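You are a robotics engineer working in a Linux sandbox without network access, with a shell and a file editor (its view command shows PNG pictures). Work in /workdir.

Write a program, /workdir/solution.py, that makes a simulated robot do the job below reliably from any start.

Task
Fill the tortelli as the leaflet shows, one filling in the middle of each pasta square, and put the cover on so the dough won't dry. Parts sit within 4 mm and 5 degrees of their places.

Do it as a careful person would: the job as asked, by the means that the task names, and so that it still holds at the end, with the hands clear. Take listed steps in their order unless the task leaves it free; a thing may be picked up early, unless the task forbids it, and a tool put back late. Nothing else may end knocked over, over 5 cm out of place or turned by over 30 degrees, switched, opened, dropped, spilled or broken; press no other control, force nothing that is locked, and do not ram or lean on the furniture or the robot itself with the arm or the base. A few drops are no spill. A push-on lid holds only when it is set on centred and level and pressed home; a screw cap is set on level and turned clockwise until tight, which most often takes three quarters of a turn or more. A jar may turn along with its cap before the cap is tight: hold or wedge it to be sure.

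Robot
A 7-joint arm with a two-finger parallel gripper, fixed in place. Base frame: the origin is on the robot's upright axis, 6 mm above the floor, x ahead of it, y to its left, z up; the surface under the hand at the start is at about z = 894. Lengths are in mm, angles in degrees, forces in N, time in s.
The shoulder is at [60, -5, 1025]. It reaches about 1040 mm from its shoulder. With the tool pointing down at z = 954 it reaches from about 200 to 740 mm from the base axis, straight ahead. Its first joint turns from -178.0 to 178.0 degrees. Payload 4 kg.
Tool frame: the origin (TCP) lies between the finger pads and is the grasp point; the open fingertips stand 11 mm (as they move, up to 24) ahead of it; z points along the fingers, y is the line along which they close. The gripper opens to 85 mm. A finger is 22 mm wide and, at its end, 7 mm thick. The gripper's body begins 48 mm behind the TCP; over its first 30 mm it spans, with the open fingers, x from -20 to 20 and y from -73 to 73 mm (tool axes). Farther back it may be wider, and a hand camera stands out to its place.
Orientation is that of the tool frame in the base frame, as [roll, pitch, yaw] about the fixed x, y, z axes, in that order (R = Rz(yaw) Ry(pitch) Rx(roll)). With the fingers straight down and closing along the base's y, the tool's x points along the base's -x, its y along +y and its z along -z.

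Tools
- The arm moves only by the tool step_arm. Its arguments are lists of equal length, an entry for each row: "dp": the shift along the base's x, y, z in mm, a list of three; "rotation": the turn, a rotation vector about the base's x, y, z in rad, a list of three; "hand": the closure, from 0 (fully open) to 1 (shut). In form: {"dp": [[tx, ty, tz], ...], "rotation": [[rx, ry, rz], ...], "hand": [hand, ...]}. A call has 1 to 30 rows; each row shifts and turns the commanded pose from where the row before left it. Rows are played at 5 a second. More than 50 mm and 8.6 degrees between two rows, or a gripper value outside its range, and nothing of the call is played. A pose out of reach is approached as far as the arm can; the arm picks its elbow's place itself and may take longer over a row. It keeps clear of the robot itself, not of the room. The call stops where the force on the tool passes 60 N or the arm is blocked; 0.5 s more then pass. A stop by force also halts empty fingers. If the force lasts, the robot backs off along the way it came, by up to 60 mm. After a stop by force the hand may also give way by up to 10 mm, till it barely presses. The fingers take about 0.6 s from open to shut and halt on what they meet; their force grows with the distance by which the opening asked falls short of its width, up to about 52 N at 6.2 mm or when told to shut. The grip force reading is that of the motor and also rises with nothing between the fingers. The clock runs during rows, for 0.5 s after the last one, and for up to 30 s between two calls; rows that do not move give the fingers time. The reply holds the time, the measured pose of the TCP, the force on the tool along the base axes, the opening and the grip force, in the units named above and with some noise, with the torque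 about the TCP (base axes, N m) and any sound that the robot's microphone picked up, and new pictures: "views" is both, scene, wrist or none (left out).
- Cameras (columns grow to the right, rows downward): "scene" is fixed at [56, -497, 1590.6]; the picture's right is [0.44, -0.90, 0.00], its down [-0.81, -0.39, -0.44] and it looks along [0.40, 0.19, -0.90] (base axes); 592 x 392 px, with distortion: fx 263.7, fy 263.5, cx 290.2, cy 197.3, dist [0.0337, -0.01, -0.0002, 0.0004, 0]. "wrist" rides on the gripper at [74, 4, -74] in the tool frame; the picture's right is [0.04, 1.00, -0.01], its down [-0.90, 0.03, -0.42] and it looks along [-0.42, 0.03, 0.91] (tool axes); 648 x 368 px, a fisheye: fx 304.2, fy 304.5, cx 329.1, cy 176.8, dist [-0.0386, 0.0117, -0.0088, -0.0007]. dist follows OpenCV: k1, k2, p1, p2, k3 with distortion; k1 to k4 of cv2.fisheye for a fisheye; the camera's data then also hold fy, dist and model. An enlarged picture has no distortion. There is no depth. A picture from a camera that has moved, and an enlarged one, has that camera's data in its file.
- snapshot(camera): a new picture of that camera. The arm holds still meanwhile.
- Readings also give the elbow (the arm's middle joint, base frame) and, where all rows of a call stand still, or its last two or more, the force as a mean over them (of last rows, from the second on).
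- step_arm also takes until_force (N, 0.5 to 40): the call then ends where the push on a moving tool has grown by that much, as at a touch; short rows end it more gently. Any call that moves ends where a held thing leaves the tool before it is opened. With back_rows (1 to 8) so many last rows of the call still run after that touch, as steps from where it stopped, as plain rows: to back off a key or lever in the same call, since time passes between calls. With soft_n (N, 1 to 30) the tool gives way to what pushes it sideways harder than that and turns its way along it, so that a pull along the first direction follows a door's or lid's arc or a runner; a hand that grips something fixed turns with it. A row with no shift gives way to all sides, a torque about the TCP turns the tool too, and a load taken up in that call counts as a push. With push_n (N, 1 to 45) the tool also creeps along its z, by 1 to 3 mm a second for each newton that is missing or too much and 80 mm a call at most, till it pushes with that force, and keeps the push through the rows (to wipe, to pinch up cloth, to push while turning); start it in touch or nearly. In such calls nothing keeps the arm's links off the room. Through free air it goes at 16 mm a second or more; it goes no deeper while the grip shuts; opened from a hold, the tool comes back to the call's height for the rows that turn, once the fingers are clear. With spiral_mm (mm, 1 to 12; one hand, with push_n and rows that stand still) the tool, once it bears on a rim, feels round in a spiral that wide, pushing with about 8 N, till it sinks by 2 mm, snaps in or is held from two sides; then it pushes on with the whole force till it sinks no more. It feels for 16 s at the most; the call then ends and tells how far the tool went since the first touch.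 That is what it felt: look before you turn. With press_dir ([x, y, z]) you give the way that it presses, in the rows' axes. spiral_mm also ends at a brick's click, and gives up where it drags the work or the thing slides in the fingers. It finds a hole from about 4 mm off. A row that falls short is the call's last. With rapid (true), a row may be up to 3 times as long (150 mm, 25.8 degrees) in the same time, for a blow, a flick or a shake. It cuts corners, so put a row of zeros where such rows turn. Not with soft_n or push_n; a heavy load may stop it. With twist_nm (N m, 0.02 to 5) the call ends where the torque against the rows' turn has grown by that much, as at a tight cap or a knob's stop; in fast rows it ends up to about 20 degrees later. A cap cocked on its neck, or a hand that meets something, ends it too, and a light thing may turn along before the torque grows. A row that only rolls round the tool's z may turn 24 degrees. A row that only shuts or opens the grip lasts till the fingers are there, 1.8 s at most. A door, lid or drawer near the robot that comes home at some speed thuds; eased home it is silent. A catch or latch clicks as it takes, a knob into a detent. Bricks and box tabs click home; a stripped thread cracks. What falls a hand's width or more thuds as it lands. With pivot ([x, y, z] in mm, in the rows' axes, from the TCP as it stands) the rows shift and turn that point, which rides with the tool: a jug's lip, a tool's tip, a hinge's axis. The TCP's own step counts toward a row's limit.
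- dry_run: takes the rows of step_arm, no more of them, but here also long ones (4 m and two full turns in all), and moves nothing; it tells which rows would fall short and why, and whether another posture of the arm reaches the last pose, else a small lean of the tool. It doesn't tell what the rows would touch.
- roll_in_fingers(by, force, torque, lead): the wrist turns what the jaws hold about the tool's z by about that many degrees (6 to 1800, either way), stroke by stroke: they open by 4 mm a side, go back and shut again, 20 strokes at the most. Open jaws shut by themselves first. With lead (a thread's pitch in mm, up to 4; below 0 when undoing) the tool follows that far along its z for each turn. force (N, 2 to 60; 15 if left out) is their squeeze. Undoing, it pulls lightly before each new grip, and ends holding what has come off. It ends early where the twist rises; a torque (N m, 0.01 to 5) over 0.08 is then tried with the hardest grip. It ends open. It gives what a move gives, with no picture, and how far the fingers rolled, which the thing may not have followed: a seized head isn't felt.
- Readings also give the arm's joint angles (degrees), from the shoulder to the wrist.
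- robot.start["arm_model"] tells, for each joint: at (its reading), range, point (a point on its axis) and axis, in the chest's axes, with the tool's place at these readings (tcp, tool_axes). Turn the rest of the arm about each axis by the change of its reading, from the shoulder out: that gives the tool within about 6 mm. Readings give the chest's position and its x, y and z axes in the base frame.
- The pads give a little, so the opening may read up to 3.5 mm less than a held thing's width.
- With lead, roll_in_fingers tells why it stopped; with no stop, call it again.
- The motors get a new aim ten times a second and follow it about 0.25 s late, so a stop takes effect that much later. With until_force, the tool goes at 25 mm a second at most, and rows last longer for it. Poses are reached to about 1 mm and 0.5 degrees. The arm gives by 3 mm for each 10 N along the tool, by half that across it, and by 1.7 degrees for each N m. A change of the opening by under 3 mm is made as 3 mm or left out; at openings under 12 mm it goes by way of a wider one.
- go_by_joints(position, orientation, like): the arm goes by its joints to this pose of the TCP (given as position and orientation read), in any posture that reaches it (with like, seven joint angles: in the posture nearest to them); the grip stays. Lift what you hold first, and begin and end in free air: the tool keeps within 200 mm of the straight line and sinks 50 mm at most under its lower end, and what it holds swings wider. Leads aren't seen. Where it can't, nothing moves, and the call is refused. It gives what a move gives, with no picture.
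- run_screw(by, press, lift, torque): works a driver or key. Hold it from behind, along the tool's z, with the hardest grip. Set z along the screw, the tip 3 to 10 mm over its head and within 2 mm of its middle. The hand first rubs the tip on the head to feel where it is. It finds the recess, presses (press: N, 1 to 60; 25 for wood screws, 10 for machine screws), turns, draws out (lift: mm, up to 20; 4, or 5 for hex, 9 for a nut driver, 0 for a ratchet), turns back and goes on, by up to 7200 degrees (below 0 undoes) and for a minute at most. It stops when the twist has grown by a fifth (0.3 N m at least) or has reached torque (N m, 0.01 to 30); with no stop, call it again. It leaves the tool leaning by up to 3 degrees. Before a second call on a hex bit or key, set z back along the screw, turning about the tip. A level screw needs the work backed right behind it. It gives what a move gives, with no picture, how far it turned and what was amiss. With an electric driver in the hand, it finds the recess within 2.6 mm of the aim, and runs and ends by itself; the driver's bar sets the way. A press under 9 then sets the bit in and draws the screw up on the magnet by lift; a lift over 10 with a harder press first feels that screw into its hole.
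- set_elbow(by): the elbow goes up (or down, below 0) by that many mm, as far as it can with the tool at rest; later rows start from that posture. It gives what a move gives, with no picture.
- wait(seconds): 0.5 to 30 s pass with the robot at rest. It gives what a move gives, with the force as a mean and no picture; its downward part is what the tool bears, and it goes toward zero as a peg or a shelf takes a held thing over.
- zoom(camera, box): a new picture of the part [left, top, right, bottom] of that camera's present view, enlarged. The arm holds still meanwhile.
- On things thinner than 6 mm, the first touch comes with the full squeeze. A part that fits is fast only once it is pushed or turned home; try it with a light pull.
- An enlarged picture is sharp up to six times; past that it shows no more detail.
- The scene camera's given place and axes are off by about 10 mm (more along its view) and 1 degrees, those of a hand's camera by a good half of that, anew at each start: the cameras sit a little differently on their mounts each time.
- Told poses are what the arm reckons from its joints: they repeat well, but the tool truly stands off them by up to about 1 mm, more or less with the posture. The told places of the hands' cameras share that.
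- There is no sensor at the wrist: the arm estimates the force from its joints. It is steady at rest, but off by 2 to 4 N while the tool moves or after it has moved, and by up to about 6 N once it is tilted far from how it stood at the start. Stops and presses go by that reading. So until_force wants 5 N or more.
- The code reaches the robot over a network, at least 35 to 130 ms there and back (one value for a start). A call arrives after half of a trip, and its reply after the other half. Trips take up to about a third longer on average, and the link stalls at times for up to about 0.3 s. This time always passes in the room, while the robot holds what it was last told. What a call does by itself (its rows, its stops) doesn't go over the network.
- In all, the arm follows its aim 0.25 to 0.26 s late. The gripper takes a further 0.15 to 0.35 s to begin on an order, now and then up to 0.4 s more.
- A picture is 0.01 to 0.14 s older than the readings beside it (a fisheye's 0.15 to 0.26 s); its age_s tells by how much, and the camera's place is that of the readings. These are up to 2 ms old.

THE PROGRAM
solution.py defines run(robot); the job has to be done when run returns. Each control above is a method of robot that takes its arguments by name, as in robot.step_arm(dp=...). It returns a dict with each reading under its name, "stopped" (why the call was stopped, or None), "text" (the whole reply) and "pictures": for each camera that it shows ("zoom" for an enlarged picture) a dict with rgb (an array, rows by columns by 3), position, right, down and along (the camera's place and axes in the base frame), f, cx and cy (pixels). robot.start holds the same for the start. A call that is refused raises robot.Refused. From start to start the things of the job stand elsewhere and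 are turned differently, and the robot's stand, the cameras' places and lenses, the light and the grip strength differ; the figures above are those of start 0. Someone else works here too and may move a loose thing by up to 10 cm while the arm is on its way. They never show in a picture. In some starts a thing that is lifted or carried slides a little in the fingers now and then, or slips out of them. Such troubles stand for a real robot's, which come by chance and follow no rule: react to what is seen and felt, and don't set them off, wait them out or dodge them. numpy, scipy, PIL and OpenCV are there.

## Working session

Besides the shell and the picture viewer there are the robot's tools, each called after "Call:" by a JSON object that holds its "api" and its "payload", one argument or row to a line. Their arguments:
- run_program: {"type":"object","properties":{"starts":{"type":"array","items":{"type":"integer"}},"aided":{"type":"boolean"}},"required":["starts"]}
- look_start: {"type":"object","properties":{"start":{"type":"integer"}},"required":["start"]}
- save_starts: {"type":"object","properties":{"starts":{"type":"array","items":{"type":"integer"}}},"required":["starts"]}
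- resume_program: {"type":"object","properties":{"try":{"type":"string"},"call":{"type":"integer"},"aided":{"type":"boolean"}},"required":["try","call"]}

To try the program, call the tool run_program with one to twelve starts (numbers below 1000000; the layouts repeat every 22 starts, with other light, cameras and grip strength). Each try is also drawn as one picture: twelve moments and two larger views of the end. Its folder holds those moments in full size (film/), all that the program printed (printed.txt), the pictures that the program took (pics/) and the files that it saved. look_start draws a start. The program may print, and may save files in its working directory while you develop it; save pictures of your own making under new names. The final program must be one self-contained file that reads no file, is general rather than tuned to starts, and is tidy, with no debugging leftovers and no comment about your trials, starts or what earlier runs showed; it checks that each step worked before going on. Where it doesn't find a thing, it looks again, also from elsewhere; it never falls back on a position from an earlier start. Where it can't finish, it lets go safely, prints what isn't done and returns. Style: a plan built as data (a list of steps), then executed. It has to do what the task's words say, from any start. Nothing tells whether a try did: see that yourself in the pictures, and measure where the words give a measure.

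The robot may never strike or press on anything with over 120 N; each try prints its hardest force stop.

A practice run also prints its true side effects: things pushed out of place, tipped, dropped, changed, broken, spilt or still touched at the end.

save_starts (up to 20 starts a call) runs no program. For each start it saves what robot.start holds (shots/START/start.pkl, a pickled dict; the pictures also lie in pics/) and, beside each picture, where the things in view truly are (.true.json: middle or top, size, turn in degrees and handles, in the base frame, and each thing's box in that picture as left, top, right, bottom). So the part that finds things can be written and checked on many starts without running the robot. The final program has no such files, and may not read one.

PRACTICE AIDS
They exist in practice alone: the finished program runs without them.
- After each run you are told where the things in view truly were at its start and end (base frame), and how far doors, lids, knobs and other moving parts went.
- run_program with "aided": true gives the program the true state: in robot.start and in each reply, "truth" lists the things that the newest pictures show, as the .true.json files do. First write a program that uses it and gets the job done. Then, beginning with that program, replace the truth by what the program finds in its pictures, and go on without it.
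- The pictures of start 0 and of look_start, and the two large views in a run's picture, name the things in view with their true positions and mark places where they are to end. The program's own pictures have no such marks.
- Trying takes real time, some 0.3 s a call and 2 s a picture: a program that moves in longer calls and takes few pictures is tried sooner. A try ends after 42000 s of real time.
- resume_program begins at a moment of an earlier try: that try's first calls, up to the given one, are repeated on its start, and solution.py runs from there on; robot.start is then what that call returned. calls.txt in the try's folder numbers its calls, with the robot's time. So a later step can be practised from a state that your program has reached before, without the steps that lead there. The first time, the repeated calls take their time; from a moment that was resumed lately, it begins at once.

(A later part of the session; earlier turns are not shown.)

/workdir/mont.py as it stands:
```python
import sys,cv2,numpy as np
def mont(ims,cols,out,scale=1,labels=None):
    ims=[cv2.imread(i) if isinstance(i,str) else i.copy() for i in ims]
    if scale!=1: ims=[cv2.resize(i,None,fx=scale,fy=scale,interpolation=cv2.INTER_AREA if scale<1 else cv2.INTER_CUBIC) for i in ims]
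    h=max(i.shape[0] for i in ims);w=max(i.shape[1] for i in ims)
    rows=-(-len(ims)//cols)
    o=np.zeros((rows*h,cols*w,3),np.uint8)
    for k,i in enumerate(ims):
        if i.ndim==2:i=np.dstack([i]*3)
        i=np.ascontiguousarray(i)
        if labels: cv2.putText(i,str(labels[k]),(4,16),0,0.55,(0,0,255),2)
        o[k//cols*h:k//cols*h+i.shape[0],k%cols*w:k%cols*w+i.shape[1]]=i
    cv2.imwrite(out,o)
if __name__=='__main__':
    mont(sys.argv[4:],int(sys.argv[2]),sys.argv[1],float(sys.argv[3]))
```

```bash
cd /workdir && cat src/c_board.py src/d_leaflet.py
```

```text
# ----------------------------------------------------------------- the board

# The set's parts keep their proportions; these are their sizes at scale 1.
SQUARE, HALF_CUT = 68.3, 0.55
BOARD_HALF = np.array([195.0, 91.5])
RIM_WIDTH, RIM_TOP, LINER_TOP, PASTA_TOP = 7.0, 14.6, 6.3, 7.3
SCALE_RANGE = (0.75, 1.2)


@dataclass
class Board:
    """centre lies on the pasta; the green edge is on the left when facing along yaw."""
    centre: np.ndarray
    yaw: float
    scale: float

    @property
    def table(self):
        return self.centre[2] - PASTA_TOP * self.scale

    def to_base(self, points):
        return self.centre + self.scale * np.asarray(points, float) @ level_axes(self.yaw).T

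    def to_own(self, points):
        return (np.asarray(points, float) - self.centre) @ level_axes(self.yaw) / self.scale

    def square(self, edge, number):
        """The middle of a pasta square, 1 to 5, in the row along the green or ochre edge."""
        side = 0.5 if edge == "green" else -0.5
        return self.to_base([(number - 3) * SQUARE, side * SQUARE, 0])

    def covers(self, point, margin=0.0):
        return bool(np.all(np.abs(self.to_own(point)[:2]) < BOARD_HALF + margin))


def pasta_mask(values):
    return (values[..., 2] > 0.6) & (values[..., 1] > 0.03) & (values[..., 1] < 0.6)


def spot_board(picture, z):
    """The board's rough pose from the outline of its pasta, supposed at height z."""
    pitch = 3.0
    points = plane_grid(np.array([450.0, 0.0, z]), unit(0), unit(90), 600, 900, pitch)
    image = balanced_tints(picture)
    values, seen = picture.sample(points, image)
    mask = smooth_mask(pasta_mask(values) & seen, cv2.MORPH_CLOSE, 3)
    best = None
    for blob in blobs(smooth_mask(mask, cv2.MORPH_OPEN, 9), 2000):
        corners = cv2.boxPoints(cv2.minAreaRect(points[blob[:, 1], blob[:, 0], :2]
                                                .astype(np.float32)))
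        short, long = sorted([corners[1] - corners[0], corners[2] - corners[1]],
                             key=np.linalg.norm)
        length, width = np.linalg.norm(long), np.linalg.norm(short)
        scale, fill = length / (5 * SQUARE), len(blob) * pitch ** 2 / (length * width)
        if (SCALE_RANGE[0] < scale < SCALE_RANGE[1] and 2.0 < length / width < 2.9
                and fill > (best[0] if best else 0.55)):
            best = fill, Board(at_height(corners.mean(0), z), bearing(long), scale)


def green_edge_evidence(picture, board):
    """Above 0 where the board's left rim is greener than its right one."""
    along = np.linspace(-0.9, 0.9, 60) * BOARD_HALF[0]
    rims = [[[x, side * (BOARD_HALF[1] - RIM_WIDTH / 2), RIM_TOP - PASTA_TOP] for x in along]
            for side in (1, -1)]
    colours, seen = picture.sample(board.to_base(rims))
    if seen.sum(1).min() < 10:
        return 0.0
    left, right = (np.median(row[ok, 1]) for row, ok in zip(tints(colours), seen))
    return float(right - left)


def grid_marks():
    """Points on the cuts and the outline of the pasta: place, normal, is it outline."""
    marks = []
    spread = np.linspace(0.12, 0.88, 7)
    for line, cell, t in itertools.product(np.arange(-2.5, 3), (-1, 0), spread):
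        marks.append((line, cell + t, 0, np.sign(line), 0, 0, abs(line) > 2))
    for line, cell, t in itertools.product((-1, 0, 1), np.arange(-2.5, 2), spread):
        marks.append((cell + t, line, 0, 0, line or 1, 0, line != 0))
    marks = np.array(marks, float)
    normals, is_outline = marks[:, 3:6], marks[:, 6:]
    return marks[:, :3] * SQUARE - HALF_CUT * is_outline * normals, normals, is_outline[:, 0] > 0


GRID_PLACES, GRID_NORMALS, GRID_IS_OUTLINE = grid_marks()


def trace_grid(picture, board, search):
    """Find the grid marks near where board has them: which, their rays, how many in sight."""
    step = max(0.2, picture.mm_per_pixel(board.centre) / 3)
    offsets = np.arange(-search - 6 * step, search + 6.5 * step, step)
    across = GRID_PLACES[:, None] + offsets[None, :, None] * GRID_NORMALS[:, None]
    along = np.cross(GRID_NORMALS, UP)[:, None]
    strips = [picture.sample(board.to_base(across + s * along)) for s in (-3, -1.5, 0, 1.5, 3)]
    colours = np.mean([strip[0] for strip in strips], 0)
    seen = np.all([strip[1] for strip in strips], (0, 2))
    values = tints(colours)
    cut = gaussian_filter1d(values[..., 0], 3, axis=1, order=2, mode="nearest") * 9
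    light = (colours / (colours[:, :, :1].mean(1, keepdims=True) + 8)) ** GAMMA
    whiteness = light[..., 2] - light[..., 0]
    outline = gaussian_filter1d(whiteness, 3, axis=1, order=1, mode="nearest") * 3
    found, strength = peaks(np.where(GRID_IS_OUTLINE[:, None], outline, cut), offsets)
    yellow = values[:, :4, 2].mean(1) > 0.55
    which = np.flatnonzero(seen & yellow & (strength > np.where(GRID_IS_OUTLINE, 0.05, 0.015)))
    points = board.to_base(GRID_PLACES[which] + found[which, None] * GRID_NORMALS[which])
    return which, normalised(points - picture.origin), int(seen.sum())


def grid_misses(board, which, origin, rays):
    """By how much the rays miss their grid lines."""
    points = board.to_own(meet_level(origin, rays, board.centre[2]))
    return ((points - GRID_PLACES[which]) * GRID_NORMALS[which]).sum(1)


def fit_board(picture, board, searches=(10, 3), fit_scale=False):
    """The board's exact pose near the given one, or None if its grid isn't there."""
    def varied(x):
        return Board(board.centre + [x[0], x[1], 0], board.yaw + x[2],
                     board.scale * (1 + fit_scale * x[3] / 100))

    for search in searches:
        which, rays, in_sight = trace_grid(picture, board, search)
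        if len(which) < 25:
            return None
        fit = least_squares(lambda x: np.append(
            grid_misses(varied(x), which, picture.origin, rays), 0.01 * x),
            np.zeros(4), loss="soft_l1", f_scale=0.3)
        board = varied(fit.x)
    slack = 1.5 if fit_scale else 0.8
    agree = which[np.abs(fit.fun[:-4]) < slack]
    both_ways = np.abs(GRID_NORMALS[agree, :2]).sum(0).min() >= 8
    points = plane_grid(np.zeros(3), unit(0), unit(90), 2.35 * SQUARE, 0.85 * SQUARE, 6)
    colours, seen = picture.sample(board.to_base(points))
    bare = (tints(colours)[..., 2] < 0.45) & (colours[..., 0] > 70) & seen
    fits = len(agree) > 0.5 * in_sight and both_ways and bare.sum() < 0.08 * seen.sum()
    return board if fits else None


def find_board(picture, z, scale=None):
    """The board anywhere in the picture, or None."""
    board = spot_board(picture, z)
    if board:
        board = fit_board(picture, replace(board, scale=scale or board.scale),
                          (16, 6, 3), fit_scale=scale is None)
    if board and green_edge_evidence(picture, board) < 0:
        board.yaw = wrap(board.yaw + 180)
    return board


def calibrate(sightings, board):
    """Adjust the hand camera's mount and the board to pictures from several poses.

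    A sighting is a picture with the grid marks and rays found in it. Returns the
    camera's shift and turn in its own axes, the board, and the remaining scatter.
    """
    def unpack(x):
        turn = Rotation.from_rotvec(x[3:6], degrees=True).as_matrix()
        return x[:3], turn, Board(board.centre + x[6:9], board.yaw + x[9],
                                  board.scale * (1 + x[10] / 100))

    def misses(x):
        shift, turn, adjusted = unpack(x)
        parts = []
        for (picture, which, rays), stray in zip(sightings, x[11:].reshape(-1, 6)):
            wobble = Rotation.from_rotvec(stray[3:], degrees=True).as_matrix()
            parts.append(grid_misses(
                adjusted, which, picture.origin + picture.axes @ shift + stray[:3],
                rays @ (wobble @ picture.axes @ turn @ picture.axes.T).T))
        return np.concatenate(parts)

    spread = np.array([5.0] * 3 + [0.6] * 3 + [100.0] * 5
                      + ([0.4] * 3 + [0.05] * 3) * len(sightings))

    def weighed(x):
        miss = misses(x) / 0.3
        return np.append(miss / (1 + miss ** 2) ** 0.4, x / spread)

    x = least_squares(weighed, np.zeros(len(spread)), x_scale=np.minimum(spread, 1)).x
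    return (*unpack(x), float(np.median(np.abs(misses(x)))))


# --------------------------------------------------------------- the leaflet

# Places on the sheet, in widths: to the right of its middle, and up from its foot.
SHEET_LEAN, SHEET_HEIGHT, SHEET_DEPTH = 30.0, 0.73, 0.46
PANEL_PITCH, DRAWING_HEIGHT = 0.319, 0.459
DRAWINGS = np.array([[n * PANEL_PITCH, DRAWING_HEIGHT] for n in (-1, 0, 1)])
ICONS = DRAWINGS + [0.121, 0.164]


@dataclass
class Leaflet:
    """foot is the middle of the sheet's lower edge, which runs to the right along yaw."""
    foot: np.ndarray
    yaw: float
    width: float

    @property
    def axes(self):
        """To the right, up the sheet, out of the sheet."""
        lean = np.radians(SHEET_LEAN)
        up = np.sin(lean) * unit(self.yaw + 90) + np.cos(lean) * UP
        out = np.cos(lean) * unit(self.yaw - 90) + np.sin(lean) * UP
        return np.column_stack([unit(self.yaw), up, out])

    def to_base(self, places):
        return self.foot + self.width * np.asarray(places, float)[..., :2] @ self.axes[:, :2].T

    def distance(self, points):
        """How far points are from the leaflet and its stand."""
        right, up, out = np.moveaxis((points - self.foot) @ self.axes, -1, 0)
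        beyond = [np.abs(right) - self.width / 2, up - SHEET_HEIGHT * self.width, out]
        return np.linalg.norm(np.maximum(beyond, 0), axis=0)

    def wall_distance(self, points):
        """How far points are in front of the stand's back, behind which the wall may be."""
        return SHEET_DEPTH * self.width - (points - self.foot) @ unit(self.yaw + 90)


def find_leaflet(picture, table):
    """The leaflet, known by its three coloured drawings and their icons, or None."""
    yellow = balanced_tints(picture)[..., 2]
    window = np.ones((int(picture.focal[0] / 7),) * 2, np.uint8)
    paper = cv2.morphologyEx(cv2.GaussianBlur(yellow, (0, 0), 2), cv2.MORPH_OPEN, window)
    mask = smooth_mask((yellow - paper > 0.2) & (picture.usable > 0), cv2.MORPH_CLOSE, 3)
    spots = sorted(blobs(mask, 12), key=len, reverse=True)[:60]
    if len(spots) < 5:
        return None
    middles = np.array([spot.mean(0) for spot in spots])
    rays = picture.rays(middles)
    marks = np.vstack([DRAWINGS, ICONS[1:]])
    rise = DRAWING_HEIGHT * np.cos(np.radians(SHEET_LEAN))
    best = None
    for pair in itertools.permutations(np.flatnonzero(rays[:25, 2] < -0.1), 2):
        left, right = (rays[n] / -rays[n, 2] for n in pair)
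        width_per_drop = np.linalg.norm(right - left) / (2 * PANEL_PITCH)
        drop = (picture.origin[2] - table) / (1 + rise * width_per_drop)
        leaflet = Leaflet(np.zeros(3), bearing(right - left), drop * width_per_drop)
        if not 300 < leaflet.width < 560:
            continue
        middle = picture.origin + drop * (left + right) / 2
        leaflet.foot = middle - leaflet.to_base(DRAWINGS[1])
        if (picture.origin - middle) @ leaflet.axes[:, 2] < 0:
            continue
        gaps = np.linalg.norm(picture.pixels(leaflet.to_base(marks))[:, None] - middles, axis=2)
        areas = np.array([len(spots[n]) for n in gaps.argmin(1)])
        miss = gaps.min(1).max() * picture.mm_per_pixel(middle) / leaflet.width
        if areas[:3].min() > 2 * areas[3:].max() and miss < (best[0] if best else 0.04):
            best = miss, leaflet


def read_leaflet(picture, leaflet):
    """The leaflet's filling steps in their order, each as (kind, edge); None if unclear."""
    pitch = 0.0015

    def patch(place, half_width, half_height):
        grid = plane_grid(np.zeros(3), unit(0), unit(90), half_width, half_height, pitch)[..., :2]
        colours, seen = picture.sample(leaflet.to_base(grid + place))
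        return grid, tints(cv2.GaussianBlur(colours, (0, 0), 1)), seen.mean()

    icons = [patch(place, 0.012, 0.012) for place in ICONS[1:]]
    panels = [patch(place, 0.15, 0.115) for place in DRAWINGS]
    if min(seen for _, _, seen in icons + panels) < 0.9:
        return None
    redness = [np.median(values[..., 1]) for _, values, _ in icons]
    if abs(redness[0] - redness[1]) < 0.15:
        return None
    kinds = ["spinach", "chickpea"][::1 if redness[0] < redness[1] else -1]

    grid = panels[0][0]
    empty, *filled = (values - np.median(values, (0, 1)) for _, values, _ in panels)
    pasta, green_edge = grid[pasta_mask(empty)], grid[empty[..., 1] < -0.15]
    arrows = [grid[values[..., 1] - 0.3 * values[..., 2] > 0.2] for values in filled]
    if min(map(len, [pasta, green_edge, *arrows])) < 20:
        return None
    across = np.linalg.svd(green_edge - green_edge.mean(0), full_matrices=False)[2][1]
    across *= np.sign((green_edge.mean(0) - pasta.mean(0)) @ across)
    nearer_green = (np.median(arrows[0] @ across) - np.median(arrows[1] @ across))
    if abs(nearer_green) < 0.015:
        return None
    return list(zip(kinds, ["green", "ochre"][::1 if nearer_green > 0 else -1]))
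```

```bash
cd /workdir && cat src/g_arm.py src/h_bench.py dev/hook.py dev/load.py
```

```text
# ------------------------------------------------------------------- the arm

# Balls that enclose the hand, its camera and the wrist: centre (tool frame) and radius.
HAND_BALLS = np.array([[0, 25, -5, 32], [0, -25, -5, 32], [0, 42, -60, 36], [0, -42, -60, 36],
                       [84, 0, -86, 42], [0, 0, -110, 55], [0, 0, -180, 80], [0, 0, -300, 65]],
                      float)


class Arm:
    """Moves the hand and knows which poses it can take."""

    def __init__(self, robot):
        self.robot = robot
        self.opening = FULL_GAP
        self.note(robot.start)
        model = robot.start["arm_model"]
        shoulder, elbow, wrist = np.array(model["point"], float)[[1, 3, 5]]
        self.shoulder = np.array(robot.start["chest position"]) + at_height(
            model["point"][0], shoulder[2])
        self.upper = np.linalg.norm(elbow - shoulder)
        self.fore = np.linalg.norm(wrist - elbow)
        self.hand = np.linalg.norm(model["tcp"] - wrist)

    def note(self, reply):
        self.axes = Rotation.from_euler("xyz", reply["orientation"], degrees=True).as_matrix()
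        self.pose = Pose(np.array(reply["position"], float), bearing(self.axes[:, 1]) + 90,
                         np.degrees(np.arctan2(self.axes[2, 0], -self.axes[2, 2])))
        self.joints = np.array(reply["joint angles"], float)
        self.gap = reply["finger_gap"]
        self.force = np.array(reply["contact_force"], float)

    def azimuth(self, point):
        return bearing(point - self.shoulder)

    def posture(self, pose):
        """The joint angles that reach a pose with the elbow up, or None."""
        axes = pose.axes
        wrist = pose.at - self.hand * axes[:, 2] - self.shoulder
        span, radius = np.linalg.norm(wrist), np.hypot(wrist[0], wrist[1])
        if not 290 < span < self.upper + self.fore - 8 or radius < 170:
            return None

        def corner(a, b, opposite):
            return np.arccos((a * a + b * b - opposite * opposite) / (2 * a * b))

        tilt = np.arctan2(radius, wrist[2]) - corner(self.upper, span, self.fore)
        fold = np.pi - corner(self.upper, self.fore, span)
        forearm = level_axes(bearing(wrist)) @ Rotation.from_euler("y", tilt + fold).as_matrix()
        hand = forearm.T @ axes * [-1, -1, 1]
        twist, roll = np.arctan2(hand[1, 2], hand[0, 2]), np.arctan2(hand[2, 1], -hand[2, 0])
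        bend = np.arccos(np.clip(hand[2, 2], -1, 1))
        return np.array([bearing(wrist), *np.degrees([tilt, 0, fold, -twist, bend, -roll])])

    def between(self, start, end, share):
        """A pose on the straight way from start to end; the camera never swings inward."""
        inner, outer = self.azimuth(start.at), self.azimuth(end.at)
        wound = self.joints[6] if start is self.pose else 0.0
        off_radial = wound + wrap(start.heading - inner - wound)
        turn = wrap(end.heading - outer) - off_radial + wrap(outer - inner)
        return Pose(start.at + share * (end.at - start.at), start.heading + share * turn,
                    start.lean + share * (end.lean - start.lean))

    def rows(self, poses):
        """The shift and the turn from each pose to the next, beginning where the hand is."""
        places = np.array([self.pose.at] + [pose.at for pose in poses])
        turns = Rotation.from_matrix(np.array([self.axes] + [pose.axes for pose in poses]))
        return np.hstack([np.diff(places, axis=0), (turns[1:] * turns[:-1].inv()).as_rotvec()])

    def order(self, rows):
        closure = float(np.clip(1 - self.opening / FULL_GAP, 0, 1))
        return dict(dp=rows[:, :3].tolist(), rotation=rows[:, 3:].tolist(),
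                    hand=[closure] * len(rows))

    def play(self, poses, **options):
        """Go through poses, one a row. False if the arm was stopped on the way."""
        rows = self.rows(poses)
        lengths = np.linalg.norm(rows.reshape(-1, 2, 3), axis=2) / [48.0, np.radians(8.2)]
        parts = lengths.max(1).astype(int) + 1
        rows = np.repeat(rows / parts[:, None], parts, axis=0)
        for first in range(0, len(rows), 30):
            reply = self.robot.step_arm(**self.order(rows[first:first + 30]), **options)
            self.note(reply)
            if reply["stopped"]:
                return False
        return True

    def move(self, goal, speed=200.0):
        """Ease to a pose in a straight line and come to rest. True if it was reached."""
        start, end = self.pose, self.between(self.pose, goal, 1)
        turn = np.hypot(end.heading - start.heading, end.lean - start.lean)
        count = int(5 * max(np.linalg.norm(end.at - start.at), 5 * turn) / speed) + 2
        paces = np.array([0.5] + [1.0] * (count - 2) + [0.5])
        poses = [self.between(start, goal, share) for share in np.cumsum(paces) / paces.sum()]
        return self.play(poses + [goal]) and self.is_at(goal)

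    def is_at(self, goal):
        return (np.linalg.norm(self.pose.at - goal.at) < 5
                and np.abs(self.axes - goal.axes).max() < 0.05)

    def feel(self, goal, speed=10.0, force=5.0):
        """Creep to a pose. True if the hand touched something before it got there."""
        start = self.pose
        count = int(5 * np.linalg.norm(goal.at - start.at) / speed) + 1
        poses = [self.between(start, goal, n / count) for n in range(1, count + 1)]
        return not self.play(poses, until_force=force)

    def set_opening(self, opening):
        self.opening = opening
        self.note(self.robot.step_arm(**self.order(np.zeros((2, 6)))))

    def rest(self):
        self.note(self.robot.wait(seconds=0.5))

    def tool_at(self, joints):
        """The place and axes of the tool at these joint angles."""
        model = self.robot.start["arm_model"]
        place, axes = np.array(model["tcp"]), Rotation.from_matrix(np.transpose(model["tool_axes"]))
        chain = zip(model["point"], model["axis"], joints - np.array(model["at"]))
        for point, axis, change in reversed(list(chain)):
            turn = Rotation.from_rotvec(change * np.array(axis), degrees=True)
            place, axes = point + turn.apply(place - point), turn * axes
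        return place + self.robot.start["chest position"], axes

    def turn_joints(self, joints, halvings=2):
        """Go through free air to these joint angles, by halves if the whole way is refused."""
        place, axes = self.tool_at(joints)
        try:
            self.note(self.robot.go_by_joints(
                position=place.tolist(), like=joints.tolist(),
                orientation=axes.as_euler("xyz", degrees=True).tolist()))
            return True
        except self.robot.Refused:
            middle = (self.joints + joints) / 2
            stays_high = self.tool_at(middle)[0][2] > min(place[2], self.pose.at[2]) - 50
            return (halvings > 0 and stays_high and self.turn_joints(middle, halvings - 1)
                    and self.turn_joints(joints, halvings - 1))

    def swing(self, goal):
        """Go through free air to about this pose, and arrive with the elbow up."""
        return self.turn_joints(self.posture(goal)) or self.move(goal)

    def raise_elbow(self):
        """Bring the elbow back up if it has drifted to one side."""
        if abs(self.joints[2]) > 30 and self.joints[1] > 20:
            try:
                self.note(self.robot.set_elbow(by=100))
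            except self.robot.Refused:
                pass


class Eye:
    """The hand's camera, with the correction of its mount once that is known."""

    def __init__(self, robot, arm):
        self.robot, self.arm = robot, arm
        self.shift, self.turn = np.zeros(3), np.eye(3)
        self.mount = Picture(robot.start["pictures"]["wrist"])
        self.mount.origin = (self.mount.origin - arm.pose.at) @ arm.axes
        self.mount.axes = arm.axes.T @ self.mount.axes

    def develop(self, data):
        """Correct a picture's camera and blank out the fingers."""
        picture = Picture(data)
        picture.origin = picture.origin + picture.axes @ self.shift
        picture.axes = picture.axes @ self.turn
        inner, tip = self.arm.gap / 2, fingertip_reach(self.arm.gap)
        pad = [(12.5, inner - 1, tip + 1.5), (12.5, inner + 10, tip + 1.5),
               (12.5, inner - 1, tip - 40), (12.5, inner + 20, tip - 40)]
        links = [(20, inner - 4, tip - 37), (20, inner + 32, tip - 37), (20, 0, -50), (38, 0, -75),
                 (20, 78, -75)]
        for part, side in itertools.product((pad, links), (1, -1)):
            corners = np.vstack([np.multiply(part, [face, side, 1]) for face in (1, -1)])
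            picture.hide(self.arm.pose.at + corners @ self.arm.axes.T)
        return picture

    def look(self):
        return self.develop(self.robot.snapshot(camera="wrist")["pictures"]["wrist"])

    def zoom(self, target, size):
        """An enlarged picture, size wide, around target; it comes out square for any box."""
        mount, target = self.mount, (target - self.arm.pose.at) @ self.arm.axes
        ends = mount.pixels(target + np.outer([-size / 2, size / 2], mount.axes[:, 0]))
        widest = mount.middle[0] + 0.8 * mount.focal[0] * np.array([-1, 1])
        left, right = np.clip(ends[:, 0], widest[0] + [0, 40], widest[1] - [40, 0])
        row = np.clip(ends[:, 1].mean(), 12, len(mount.usable) - 12)
        box = [int(value) for value in (left, row - 12, right, row + 12)]
        return self.develop(self.robot.zoom(camera="wrist", box=box)["pictures"]["zoom"])

    def aimed(self, target, distance, heading, lean, above_axis):
        """The pose that shows target from this distance, above the picture's middle."""
        angle = np.radians(above_axis)
        sight = self.mount.axes @ [0, -np.sin(angle), np.cos(angle)]
        return Pose.putting(self.mount.origin + distance * sight, target, heading, lean)


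# ------------------------------------------------ finding the way on the bench

ROUGH_TABLE = 894.0

# Where the board is seen from to calibrate: distance, heading off the radial, lean.
CALIBRATION_VIEWS = [(320, 0, 25), (300, 0, 50), (230, 75, 25), (170, 0, 15), (230, -75, 25),
                     (230, 0, 0)]


class Bench:
    """What is known of the bench, and the moves and looks that keep it up to date."""

    def __init__(self, robot):
        self.robot = robot
        self.arm = Arm(robot)
        self.eye = Eye(robot, self.arm)
        self.board = None
        self.leaflet = None

    @property
    def table(self):
        return self.board.table if self.board else ROUGH_TABLE

    def room_around(self, pose):
        """The least distance from the hand to the leaflet and the wall."""
        if self.leaflet is None:
            return np.inf
        centres = pose.to_base(HAND_BALLS[:, :3])
        nearest = np.minimum(self.leaflet.distance(centres), self.leaflet.wall_distance(centres))
        return float((nearest - HAND_BALLS[:, 3]).min())

    def allows(self, pose, margin=15.0):
        joints = self.arm.posture(pose)
        return joints is not None and joints[5] < 110 and self.room_around(pose) > margin

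    def is_easy(self, pose, margin=15.0):
        """Allowed, and well away from the postures in which the arm's joints whirl."""
        if not self.allows(pose, margin):
            return False
        joints = self.arm.posture(pose)
        return joints[1] > 4 and joints[5] > 14 and abs(joints[4]) < 50 and abs(joints[6]) < 125

    def travel(self, goal, speed=200.0):
        """Move to a pose, bending the way towards the robot where the leaflet is in it."""
        self.arm.raise_elbow()
        arm, start = self.arm, self.arm.pose
        margin = min(20, self.room_around(start) - 2, self.room_around(goal) - 2)

        def is_free(route):
            return all(self.allows(arm.between(a, b, share), margin)
                       for a, b in zip([start] + route, route)
                       for share in np.linspace(0.1, 0.95, 10))

        middle = arm.between(start, goal, 0.5)
        inward = -unit(arm.azimuth(middle.at))
        routes = [[goal]] + [[middle.shifted(inward * by), goal] for by in (50, 100, 160, -50)]
        routes += [[start.shifted(inward * by), goal.shifted(inward * by), goal]
                   for by in (80, 160)]
        route = next(filter(is_free, routes), None)
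        return route is not None and all(arm.move(pose, speed) for pose in route)

    def view(self, target, distance, off_radial=0, lean=25):
        """Bring the camera to the easy viewpoint that is nearest to the one asked."""
        def cost(choice):
            turn, other_lean, above_axis, farther = choice
            return (0.6 * abs(turn) + abs(other_lean - lean) + 0.7 * abs(above_axis - 8)
                    + 0.5 * farther)

        choices = itertools.product(range(-60, 61, 10), range(0, 76, 5), (0, 8, 16), (0, 50, 100))
        heading, failures = self.arm.azimuth(target) + off_radial, 0
        for turn, other_lean, above_axis, farther in sorted(choices, key=cost):
            pose = self.eye.aimed(target, distance + farther, heading + turn, other_lean,
                                  above_axis)
            if pose.at[2] > max(target[2] + 45, self.table + 75) and self.is_easy(pose, 30):
                if self.travel(pose):
                    return
                failures += 1
                if failures == 4:
                    break
        raise GiveUp("there is no viewpoint that the arm can reach")

    def overlook(self, azimuth, lean=55):
        """Hold the camera high, where it sees much of the bench. True if it got there."""
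        wrist = self.arm.shoulder + 345 * unit(azimuth) + 430 * UP
        arrived = self.arm.swing(Pose.putting([0, 0, -self.arm.hand], wrist, azimuth, lean))
        self.arm.rest()
        return arrived

    def overviews(self, azimuths, lean):
        """Pictures from high up, in one direction after another."""
        return (self.eye.look() for azimuth in azimuths if self.overlook(azimuth, lean))

    def scene(self):
        return Picture(self.robot.snapshot(camera="scene")["pictures"]["scene"])

    def spot_board(self):
        """Get the board's rough place from the fixed camera, or else by looking around."""
        z = self.table + PASTA_TOP
        for picture in itertools.chain([self.scene()], self.overviews((0, -40, 40, -80, 80), 25)):
            board = spot_board(picture, z)
            if board:
                return board
        raise GiveUp("the board is nowhere to be seen")

    def leaflet_sightings(self):
        """Look for the leaflet from one place after another, pausing wherever it shows."""
        ahead = self.arm.azimuth(self.board.centre)
        for lean in (55, 68):
            for picture in self.overviews(ahead + np.array([0, 20, -20, 45, -45]), lean):
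                leaflet = find_leaflet(picture, self.table)
                if leaflet:
                    self.leaflet = leaflet
                    yield leaflet

    def read_leaflet(self):
        for leaflet in self.leaflet_sightings():
            middle = leaflet.to_base([0, 0.5])
            self.overlook(self.arm.azimuth(middle))
            picture = self.eye.zoom(middle, 1.25 * leaflet.width)
            steps = read_leaflet(picture, find_leaflet(picture, self.table) or leaflet)
            if steps:
                return steps
        raise GiveUp("the leaflet can't be read")

    def calibrate(self):
        """Measure the board, the bench's height and the camera's mount together."""
        for _ in range(3):
            sightings, board = [], self.board
            for distance, off_radial, lean in CALIBRATION_VIEWS:
                self.view(board.centre, distance, off_radial, lean)
                picture = self.eye.look()
                seen = (sightings and fit_board(picture, board, (22, 8, 3), fit_scale=True)
                        or find_board(picture, board.centre[2]))
                if not seen:
                    continue
                if not sightings:
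                    board = seen
                sightings.append((picture, *trace_grid(picture, seen, 4)[:2]))
                if len(sightings) > 1:
                    shift, turn, board, scatter = calibrate(sightings, board)
            if len(sightings) >= 5 and scatter < 0.3:
                self.eye.shift, self.eye.turn = shift, turn
                self.board = board
                print('CAL', shift.round(1), Rotation.from_matrix(turn).as_rotvec(degrees=True).round(2), board, scatter, [len(s[1]) for s in sightings])
                return
            self.board = self.spot_board()
        raise GiveUp("the board can't be measured")


"""Development recorder: wraps the robot, logs calls and keeps replies."""
import pickle,numpy as np,io,contextlib,traceback,sys
class Spy:
    def __init__(s,robot):
        s._r=robot; s.start=robot.start; s.Refused=robot.Refused; s.calls=[]; s.tag=''; s.log=open('log.txt','w')
    def __getattr__(s,name):
        def call(**kw):
            st=[f.name for f in traceback.extract_stack() if f.filename.endswith('sol.py') and not f.name.startswith('<')]
            try: r=getattr(s._r,name)(**kw)
            except s.Refused as e: print('REFUSED',name,str(e)[:200],file=s.log); raise
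            s.calls.append(dict(name=name,kw=kw,reply=r,stack=st,tag=s.tag))
            o=f"{len(s.calls)} {'/'.join(st[-4:])}"
            if 'position' in r: o+=f" t{r['time_s']} p{r['position']} q{np.round(r['joint angles']).astype(int).tolist()} F{r['contact_force']} g{r['finger_gap']} {(r['stopped'] or '')[:70]}"+''.join(f' {k}:{v}' for k,v in r.items() if 'sound' in k or 'heard' in k)
            elif name=='dry_run': o+=' '+r['text'][:300]
            print(o.replace(', ',','),file=s.log,flush=True)
            return r
        return call
def record(robot,fn):
    spy=Spy(robot); out=sys.stdout
    try:
        with contextlib.redirect_stdout(spy.log): fn(spy)
    except Exception as e:
        traceback.print_exc(file=spy.log); print('EXC',repr(e)[:150])
    finally:
        spy.log.close(); pickle.dump(dict(start=robot.start,calls=spy.calls,notes=spy.__dict__.get('notes')),open('data.pkl','wb'))
import sys; sys.path[:0]=['/workdir/dev','/workdir']
import sol,pickle,json,glob,types,time
from sol import *
from mont import mont
LAY=json.load(open('/workdir/dev/layouts.json'))
def truth(s,n): return [t for t in LAY[str(s%22)] if n in t['name']]
class Run:
        s.path=path; s.start_no=int(path.rstrip('/').split('start')[-1]); d=pickle.load(open(path+'/data.pkl','rb')); s.calls=d['calls']; s.notes=d['notes']; s.start=d['start']
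        if s.notes: s.board=Board(**s.notes['board']); s.leaflet=Leaflet(**s.notes['leaflet'])
    def pics(s,tag=None,name=None,raw=False,fn=None,only=None):
        rob=types.SimpleNamespace(start=s.start); arm=Arm(rob); eye=Eye(rob,arm); out=[]
        if s.notes and not raw: eye.shift,eye.turn=s.notes['shift'],s.notes['turn']
        for n,c in enumerate(s.calls,1):
            r=c['reply']
            if 'position' in r and c['name']!='dry_run': arm.note(r)
            if r.get('pictures') and c['kw'].get('camera')=='wrist' and tag in(None,c['tag']) and name in(None,c['name']) and (fn is None or fn in c['stack']) and (only is None or n in only):
                p=eye.develop(list(r['pictures'].values())[0]); p.n=n; p.truth=r.get('truth'); p.pose=arm.pose; p.tool=arm.axes; p.gap=arm.gap; p.stack=c['stack']; out.append(p)
        return out
def bgr(im): return np.ascontiguousarray(np.clip(im,0,255).astype(np.uint8)[...,::-1])
```

```bash
cd /workdir && cat mont.py; cat runs/010_start44/log.txt | cut -c1-220; ls runs/010_start44/pics; for d in runs/008_start33 runs/009_start3? runs/010_*; do echo $d; grep -E '^(STEPS|CAL)' $d/log.txt | cut -c1-260; done
```

```text
import sys,cv2,numpy as np
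def mont(ims,cols,out,scale=1,labels=None):
    ims=[cv2.imread(i) if isinstance(i,str) else i.copy() for i in ims]
    if scale!=1: ims=[cv2.resize(i,None,fx=scale,fy=scale,interpolation=cv2.INTER_AREA if scale<1 else cv2.INTER_CUBIC) for i in ims]
    h=max(i.shape[0] for i in ims);w=max(i.shape[1] for i in ims)
    rows=-(-len(ims)//cols)
    o=np.zeros((rows*h,cols*w,3),np.uint8)
    for k,i in enumerate(ims):
        if i.ndim==2:i=np.dstack([i]*3)
        i=np.ascontiguousarray(i)
        if labels: cv2.putText(i,str(labels[k]),(4,16),0,0.55,(0,0,255),2)
        o[k//cols*h:k//cols*h+i.shape[0],k%cols*w:k%cols*w+i.shape[1]]=i
    cv2.imwrite(out,o)
if __name__=='__main__':
    mont(sys.argv[4:],int(sys.argv[2]),sys.argv[1],float(sys.argv[3]))
1 spot_board/scene
2 leaflet_sightings/overlook/swing/turn_joints t7.5 p[518.2,-384.9,1277.4] q[-33,4,8,84,-1,37,0] F[-1.2,0.3,1.9] g85.2 
3 read_leaflet/leaflet_sightings/overlook/rest t8.6 p[518.0,-385.0,1277.5] q[-33,4,8,84,-1,37,0] F[-1.3,0.4,1.9] g85.2 
4 read_leaflet/leaflet_sightings/look
5 read_leaflet/overlook/swing/turn_joints t9.6 p[509.4,-395.8,1277.5] q[-34,4,8,84,-2,37,2] F[-1.2,1.1,1.7] g85.2 
6 read_leaflet/overlook/rest t10.7 p[509.6,-395.6,1277.4] q[-34,4,8,84,-2,37,2] F[-1.0,1.0,1.7] g85.2 
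7 read_leaflet/zoom
8 leaflet_sightings/overlook/swing/turn_joints t13.1 p[621.4,-205.8,1277.0] q[-21,4,-1,84,1,37,0] F[-1.4,0.0,2.1] g85.2 
9 read_leaflet/leaflet_sightings/overlook/rest t14.2 p[621.5,-205.8,1276.9] q[-21,4,-1,84,1,37,0] F[-1.3,0.2,2.1] g85.2 
10 read_leaflet/leaflet_sightings/look
11 leaflet_sightings/overlook/swing/turn_joints t17.1 p[358.3,-519.6,1277.4] q[-59,4,2,84,-1,37,0] F[-0.9,-0.1,2.0] g85.2 
12 read_leaflet/leaflet_sightings/overlook/rest t18.3 p[358.2,-519.6,1277.5] q[-59,4,2,84,-1,37,1] F[-1.0,0.0,2.1] g85.2 
13 read_leaflet/leaflet_sightings/look
14 read_leaflet/overlook/swing/turn_joints t20.1 p[509.1,-395.8,1277.2] q[-47,4,-6,84,2,37,-1] F[-0.9,0.4,1.5] g85.2 
15 read_leaflet/overlook/rest t21.2 p[508.6,-396.4,1277.5] q[-47,4,-6,84,1,37,-1] F[-0.5,-0.2,2.3] g85.2 
16 read_leaflet/zoom
17 leaflet_sightings/overlook/swing/turn_joints t24.5 p[655.7,51.2,1277.2] q[1,4,-5,84,2,37,-1] F[-1.1,0.1,1.0] g85.2 
18 read_leaflet/leaflet_sightings/overlook/rest t25.6 p[655.5,50.2,1277.1] q[0,4,-5,84,2,37,-1] F[-1.1,-0.1,1.3] g85.2 
19 read_leaflet/leaflet_sightings/look
20 leaflet_sightings/overlook/swing/turn_joints t30.6 p[111.5,-597.5,1276.9] q[-76,4,10,84,-2,37,2] F[-1.0,1.7,0.1] g85.2 
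21 read_leaflet/leaflet_sightings/overlook/rest t31.7 p[111.3,-597.5,1276.9] q[-76,4,10,84,-3,37,2] F[-0.9,1.7,0.1] g85.2 
22 read_leaflet/leaflet_sightings/look
23 leaflet_sightings/overlook/swing/turn_joints t34.2 p[544.3,-406.9,1339.7] q[-39,4,1,84,0,24,0] F[-1.0,-0.7,1.9] g85.2 
24 read_leaflet/leaflet_sightings/overlook/rest t35.4 p[543.8,-407.7,1339.2] q[-40,4,1,84,0,24,0] F[-0.9,-0.5,1.9] g85.2 
25 read_leaflet/leaflet_sightings/look
26 leaflet_sightings/overlook/swing/turn_joints t37.2 p[653.1,-217.6,1339.5] q[-25,4,-5,84,1,24,-1] F[-2.7,0.0,2.4] g85.2 
27 read_leaflet/leaflet_sightings/overlook/rest t38.3 p[653.1,-217.9,1339.0] q[-19,4,2,84,-1,24,1] F[-3.3,0.2,1.5] g85.2 
28 read_leaflet/leaflet_sightings/look
29 leaflet_sightings/overlook/swing/turn_joints t41.7 p[375.7,-546.9,1338.7] q[-58,4,3,84,-1,24,1] F[-0.7,1.2,1.3] g85.2 
30 read_leaflet/leaflet_sightings/overlook/rest t42.8 p[375.7,-547.1,1338.7] q[-58,4,3,84,-1,24,1] F[-0.8,0.9,1.3] g85.2 
31 read_leaflet/leaflet_sightings/look
32 leaflet_sightings/overlook/swing/turn_joints t46.5 p[690.0,53.9,1338.7] q[1,4,-4,84,1,24,-1] F[-2.2,-1.2,1.2] g85.2 
33 read_leaflet/leaflet_sightings/overlook/rest t47.6 p[690.5,55.0,1338.8] q[1,4,-4,84,2,24,-1] F[-2.1,-0.5,0.9] g85.2 
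34 read_leaflet/leaflet_sightings/look
35 leaflet_sightings/overlook/swing/turn_joints t52.5 p[114.4,-629.4,1338.8] q[-83,4,2,84,-1,24,1] F[-0.9,0.7,2.1] g85.2 
36 read_leaflet/leaflet_sightings/overlook/rest t53.6 p[114.9,-629.3,1338.7] q[-83,4,2,84,-1,24,1] F[-0.8,0.5,2.1] g85.2 
37 read_leaflet/leaflet_sightings/look
Traceback (most recent call last):
  File "/workdir/dev/hook.py", line 21, in record
    with contextlib.redirect_stdout(spy.log): fn(spy)
                                              ~~^^^^^
  File "solution.py", line 7, in go
    steps=b.read_leaflet(); print('STEPS',steps,b.leaflet); robot.tag='cal'
  File "/workdir/dev/sol.py", line 809, in read_leaflet
    raise GiveUp("the leaflet can't be read")
sol.GiveUp: the leaflet can't be read
000_scene.json
000_scene.png
000_wrist.json
000_wrist.png
001_scene.json
001_scene.png
005_wrist.json
005_wrist.png
008_zoom.json
008_zoom.png
012_wrist.json
012_wrist.png
016_wrist.json
016_wrist.png
019_zoom.json
019_zoom.png
023_wrist.json
023_wrist.png
027_wrist.json
027_wrist.png
030_wrist.json
030_wrist.png
034_wrist.json
034_wrist.png
038_wrist.json
038_wrist.png
041_wrist.json
041_wrist.png
045_wrist.json
045_wrist.png
runs/008_start33
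STEPS [('spinach', 'green'), ('chickpea', 'ochre')] Leaflet(foot=array([ 790.85096855, -278.23670866,  894.44921665]), yaw=-83.01412053550679, width=np.float64(424.998393285553))
CAL [0.1 1.1 3.5] [ 0.95  0.36 -0.21] Board(centre=array([ 530.59087944, -342.57249861,  905.24326222]), yaw=np.float64(142.06402237278036), scale=np.float64(0.9660642476068092)) 0.11909105273286968 [175, 179, 182, 107, 182, 140]
runs/009_start34
STEPS [('spinach', 'green'), ('chickpea', 'ochre')] Leaflet(foot=array([ 795.54491708, -118.25383757,  894.59478359]), yaw=-90.6508290986204, width=np.float64(405.5518405985019))
CAL [-5.7 -0.1 11. ] [0.1  0.63 0.22] Board(centre=array([ 647.66918527, -134.97831654,  907.03233325]), yaw=np.float64(-91.52427961570635), scale=np.float64(0.9888826464345681)) 0.08487174715074275 [189, 189, 158, 165, 146, 189]
runs/009_start36
STEPS [('spinach', 'green'), ('chickpea', 'ochre')] Leaflet(foot=array([799.38311179,   5.25574172, 894.5677474 ]), yaw=-85.5859506576806, width=np.float64(451.4811262396597))
CAL [ 5.7  1.6 -2.9] [-0.6  -0.03 -0.04] Board(centre=array([512.67347197, -21.45348452, 903.68457522]), yaw=np.float64(13.557536031252347), scale=np.float64(0.9672053809410138)) 0.07289559756234727 [162, 177, 166, 104, 186, 147]
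runs/010_start26
STEPS [('spinach', 'green'), ('chickpea', 'ochre')] Leaflet(foot=array([ 795.33690091, -448.63706989,  893.95250111]), yaw=-95.50283721718395, width=np.float64(444.9382241737278))
CAL [ 2.7  4.5 -0.4] [0.07 0.06 0.33] Board(centre=array([ 507.4155507 , -417.84674941,  910.93628747]), yaw=np.float64(-22.83618263258954), scale=np.float64(1.0159359511616846)) 0.06918814111230631 [168, 169, 165, 101, 185, 135]
runs/010_start35
STEPS [('chickpea', 'green'), ('spinach', 'ochre')] Leaflet(foot=array([ 595.20178867, -440.14426078,  894.29570179]), yaw=-131.0459332912339, width=np.float64(453.380283012813))
CAL [5.6 0.2 7.1] [-0.05  0.24  0.66] Board(centre=array([ 368.42087292, -332.02117964,  914.01934933]), yaw=np.float64(139.42978918857952), scale=np.float64(0.9435583269892304)) 0.06293626288707241 [161, 179, 178, 97, 185, 138]
runs/010_start37
STEPS [('spinach', 'green'), ('chickpea', 'ochre')] Leaflet(foot=array([ 761.04058356, -387.75921765,  894.20114832]), yaw=-88.65174945445253, width=np.float64(429.98143673301934))
CAL [ 2.9 -2.   3.3] [-0.09  0.04 -0.26] Board(centre=array([ 619.08126044, -403.96759689,  897.60777953]), yaw=np.float64(-79.44299839682692), scale=np.float64(1.0144819768709812)) 0.08105704208971076 [186, 178, 178, 133, 158, 160]
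runs/010_start38
STEPS [('spinach', 'green'), ('chickpea', 'ochre')] Leaflet(foot=array([ 740.74820137, -389.60303774,  893.79688768]), yaw=-86.38883075849239, width=np.float64(442.71906644264806))
CAL [6.1 0.1 2. ] [-0.13 -0.17  0.04] Board(centre=array([ 544.58851591, -394.24705152,  900.76193552]), yaw=np.float64(-79.38641144154386), scale=np.float64(0.985750567729853)) 0.07936392474690024 [156, 165, 171, 123, 145, 156]
runs/010_start39
STEPS [('chickpea', 'green'), ('spinach', 'ochre')] Leaflet(foot=array([811.09831864, 305.93404511, 894.47292786]), yaw=-33.88477743619795, width=np.float64(396.72302785386046))
CAL [-2.2  4.2  4.6] [-0.28  0.08  0.46] Board(centre=array([685.78531397, 105.54495149, 906.79383789]), yaw=np.float64(-124.54120534453811), scale=np.float64(0.9186336164426314)) 0.05421603416434806 [189, 175, 169, 141, 180, 169]
runs/010_start40
STEPS [('chickpea', 'green'), ('spinach', 'ochre')] Leaflet(foot=array([ 815.5211943 , -309.09721559,  894.2962306 ]), yaw=-91.97895572480454, width=np.float64(396.0435650265522))
CAL [-0.2  0.9  3.3] [-0.25  0.71 -0.11] Board(centre=array([ 669.88866608, -315.6861029 ,  899.19254531]), yaw=np.float64(-102.75054507588094), scale=np.float64(0.9757406325487827)) 0.06576853029425678 [189, 187, 141, 158, 134, 178]
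runs/010_start41
STEPS [('chickpea', 'green'), ('spinach', 'ochre')] Leaflet(foot=array([ 743.61520986, -309.4604956 ,  894.47704201]), yaw=-90.4530283859143, width=np.float64(421.6278443585674))
CAL [1.6 0.6 0.1] [ 0.15  0.43 -0.09] Board(centre=array([ 518.07285506, -358.64056493,  913.54294704]), yaw=np.float64(142.84223337015757), scale=np.float64(0.9512341496177213)) 0.0872806239840429 [167, 182, 184, 102, 184, 140]
runs/010_start42
STEPS [('chickpea', 'green'), ('spinach', 'ochre')] Leaflet(foot=array([ 799.09054231, -189.81062527,  894.23189335]), yaw=-83.62655302855599, width=np.float64(437.8388042042834))
CAL [0.9 2.5 4.8] [ 0.24 -0.21 -0.54] Board(centre=array([ 646.87636649, -235.42403098,  901.87749671]), yaw=np.float64(-78.8507437451844), scale=np.float64(0.9782579981321344)) 0.062468518138743434 [183, 177, 159, 148, 148, 165]
runs/010_start43
STEPS [('spinach', 'green'), ('chickpea', 'ochre')] Leaflet(foot=array([ 721.7958405 , -440.88829453,  894.43821363]), yaw=-91.70005631913304, width=np.float64(427.09737590135217))
CAL [-0.1  4.1 -2.3] [-0.37  0.4   0.44] Board(centre=array([ 572.46967636, -424.00649223,  916.06037302]), yaw=np.float64(-89.6894274370686), scale=np.float64(1.0171864792664755)) 0.05586468878309958 [186, 180, 166, 135, 146, 159]
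runs/010_start44
runs/010_start46
STEPS [('chickpea', 'green'), ('spinach', 'ochre')] Leaflet(foot=array([ 746.81837803, -433.20432139,  894.82577591]), yaw=-87.16973185137724, width=np.float64(445.40469453891353))
CAL [ 3.5 -1.6  5. ] [-0.55  0.38 -0.26] Board(centre=array([ 555.55956532, -464.5208045 ,  911.54094333]), yaw=np.float64(-101.47646746456225), scale=np.float64(0.8959219230094383)) 0.06315826558966364 [189, 187, 169, 160, 157, 177]
runs/010_start51
STEPS [('spinach', 'green'), ('chickpea', 'ochre')] Leaflet(foot=array([ 722.65494941, -435.36951723,  894.25246029]), yaw=-90.90058726073599, width=np.float64(441.0230611208216))
CAL [-1.2  5.5  3.8] [0.01 0.09 0.16] Board(centre=array([ 474.88438903, -385.71622441,  902.73802695]), yaw=np.float64(152.18415518569176), scale=np.float64(1.0034896771997508)) 0.04669699050447207 [165, 165, 176, 100, 189, 132]
```

```bash
cd /workdir && python mont.py view/a.png 2 1 runs/010_start44/pics/008_zoom.png runs/010_start44/pics/019_zoom.png runs/010_start44/pics/005_wrist.png runs/010_start44/pics/030_wrist.png
```

```text
(no output)
```

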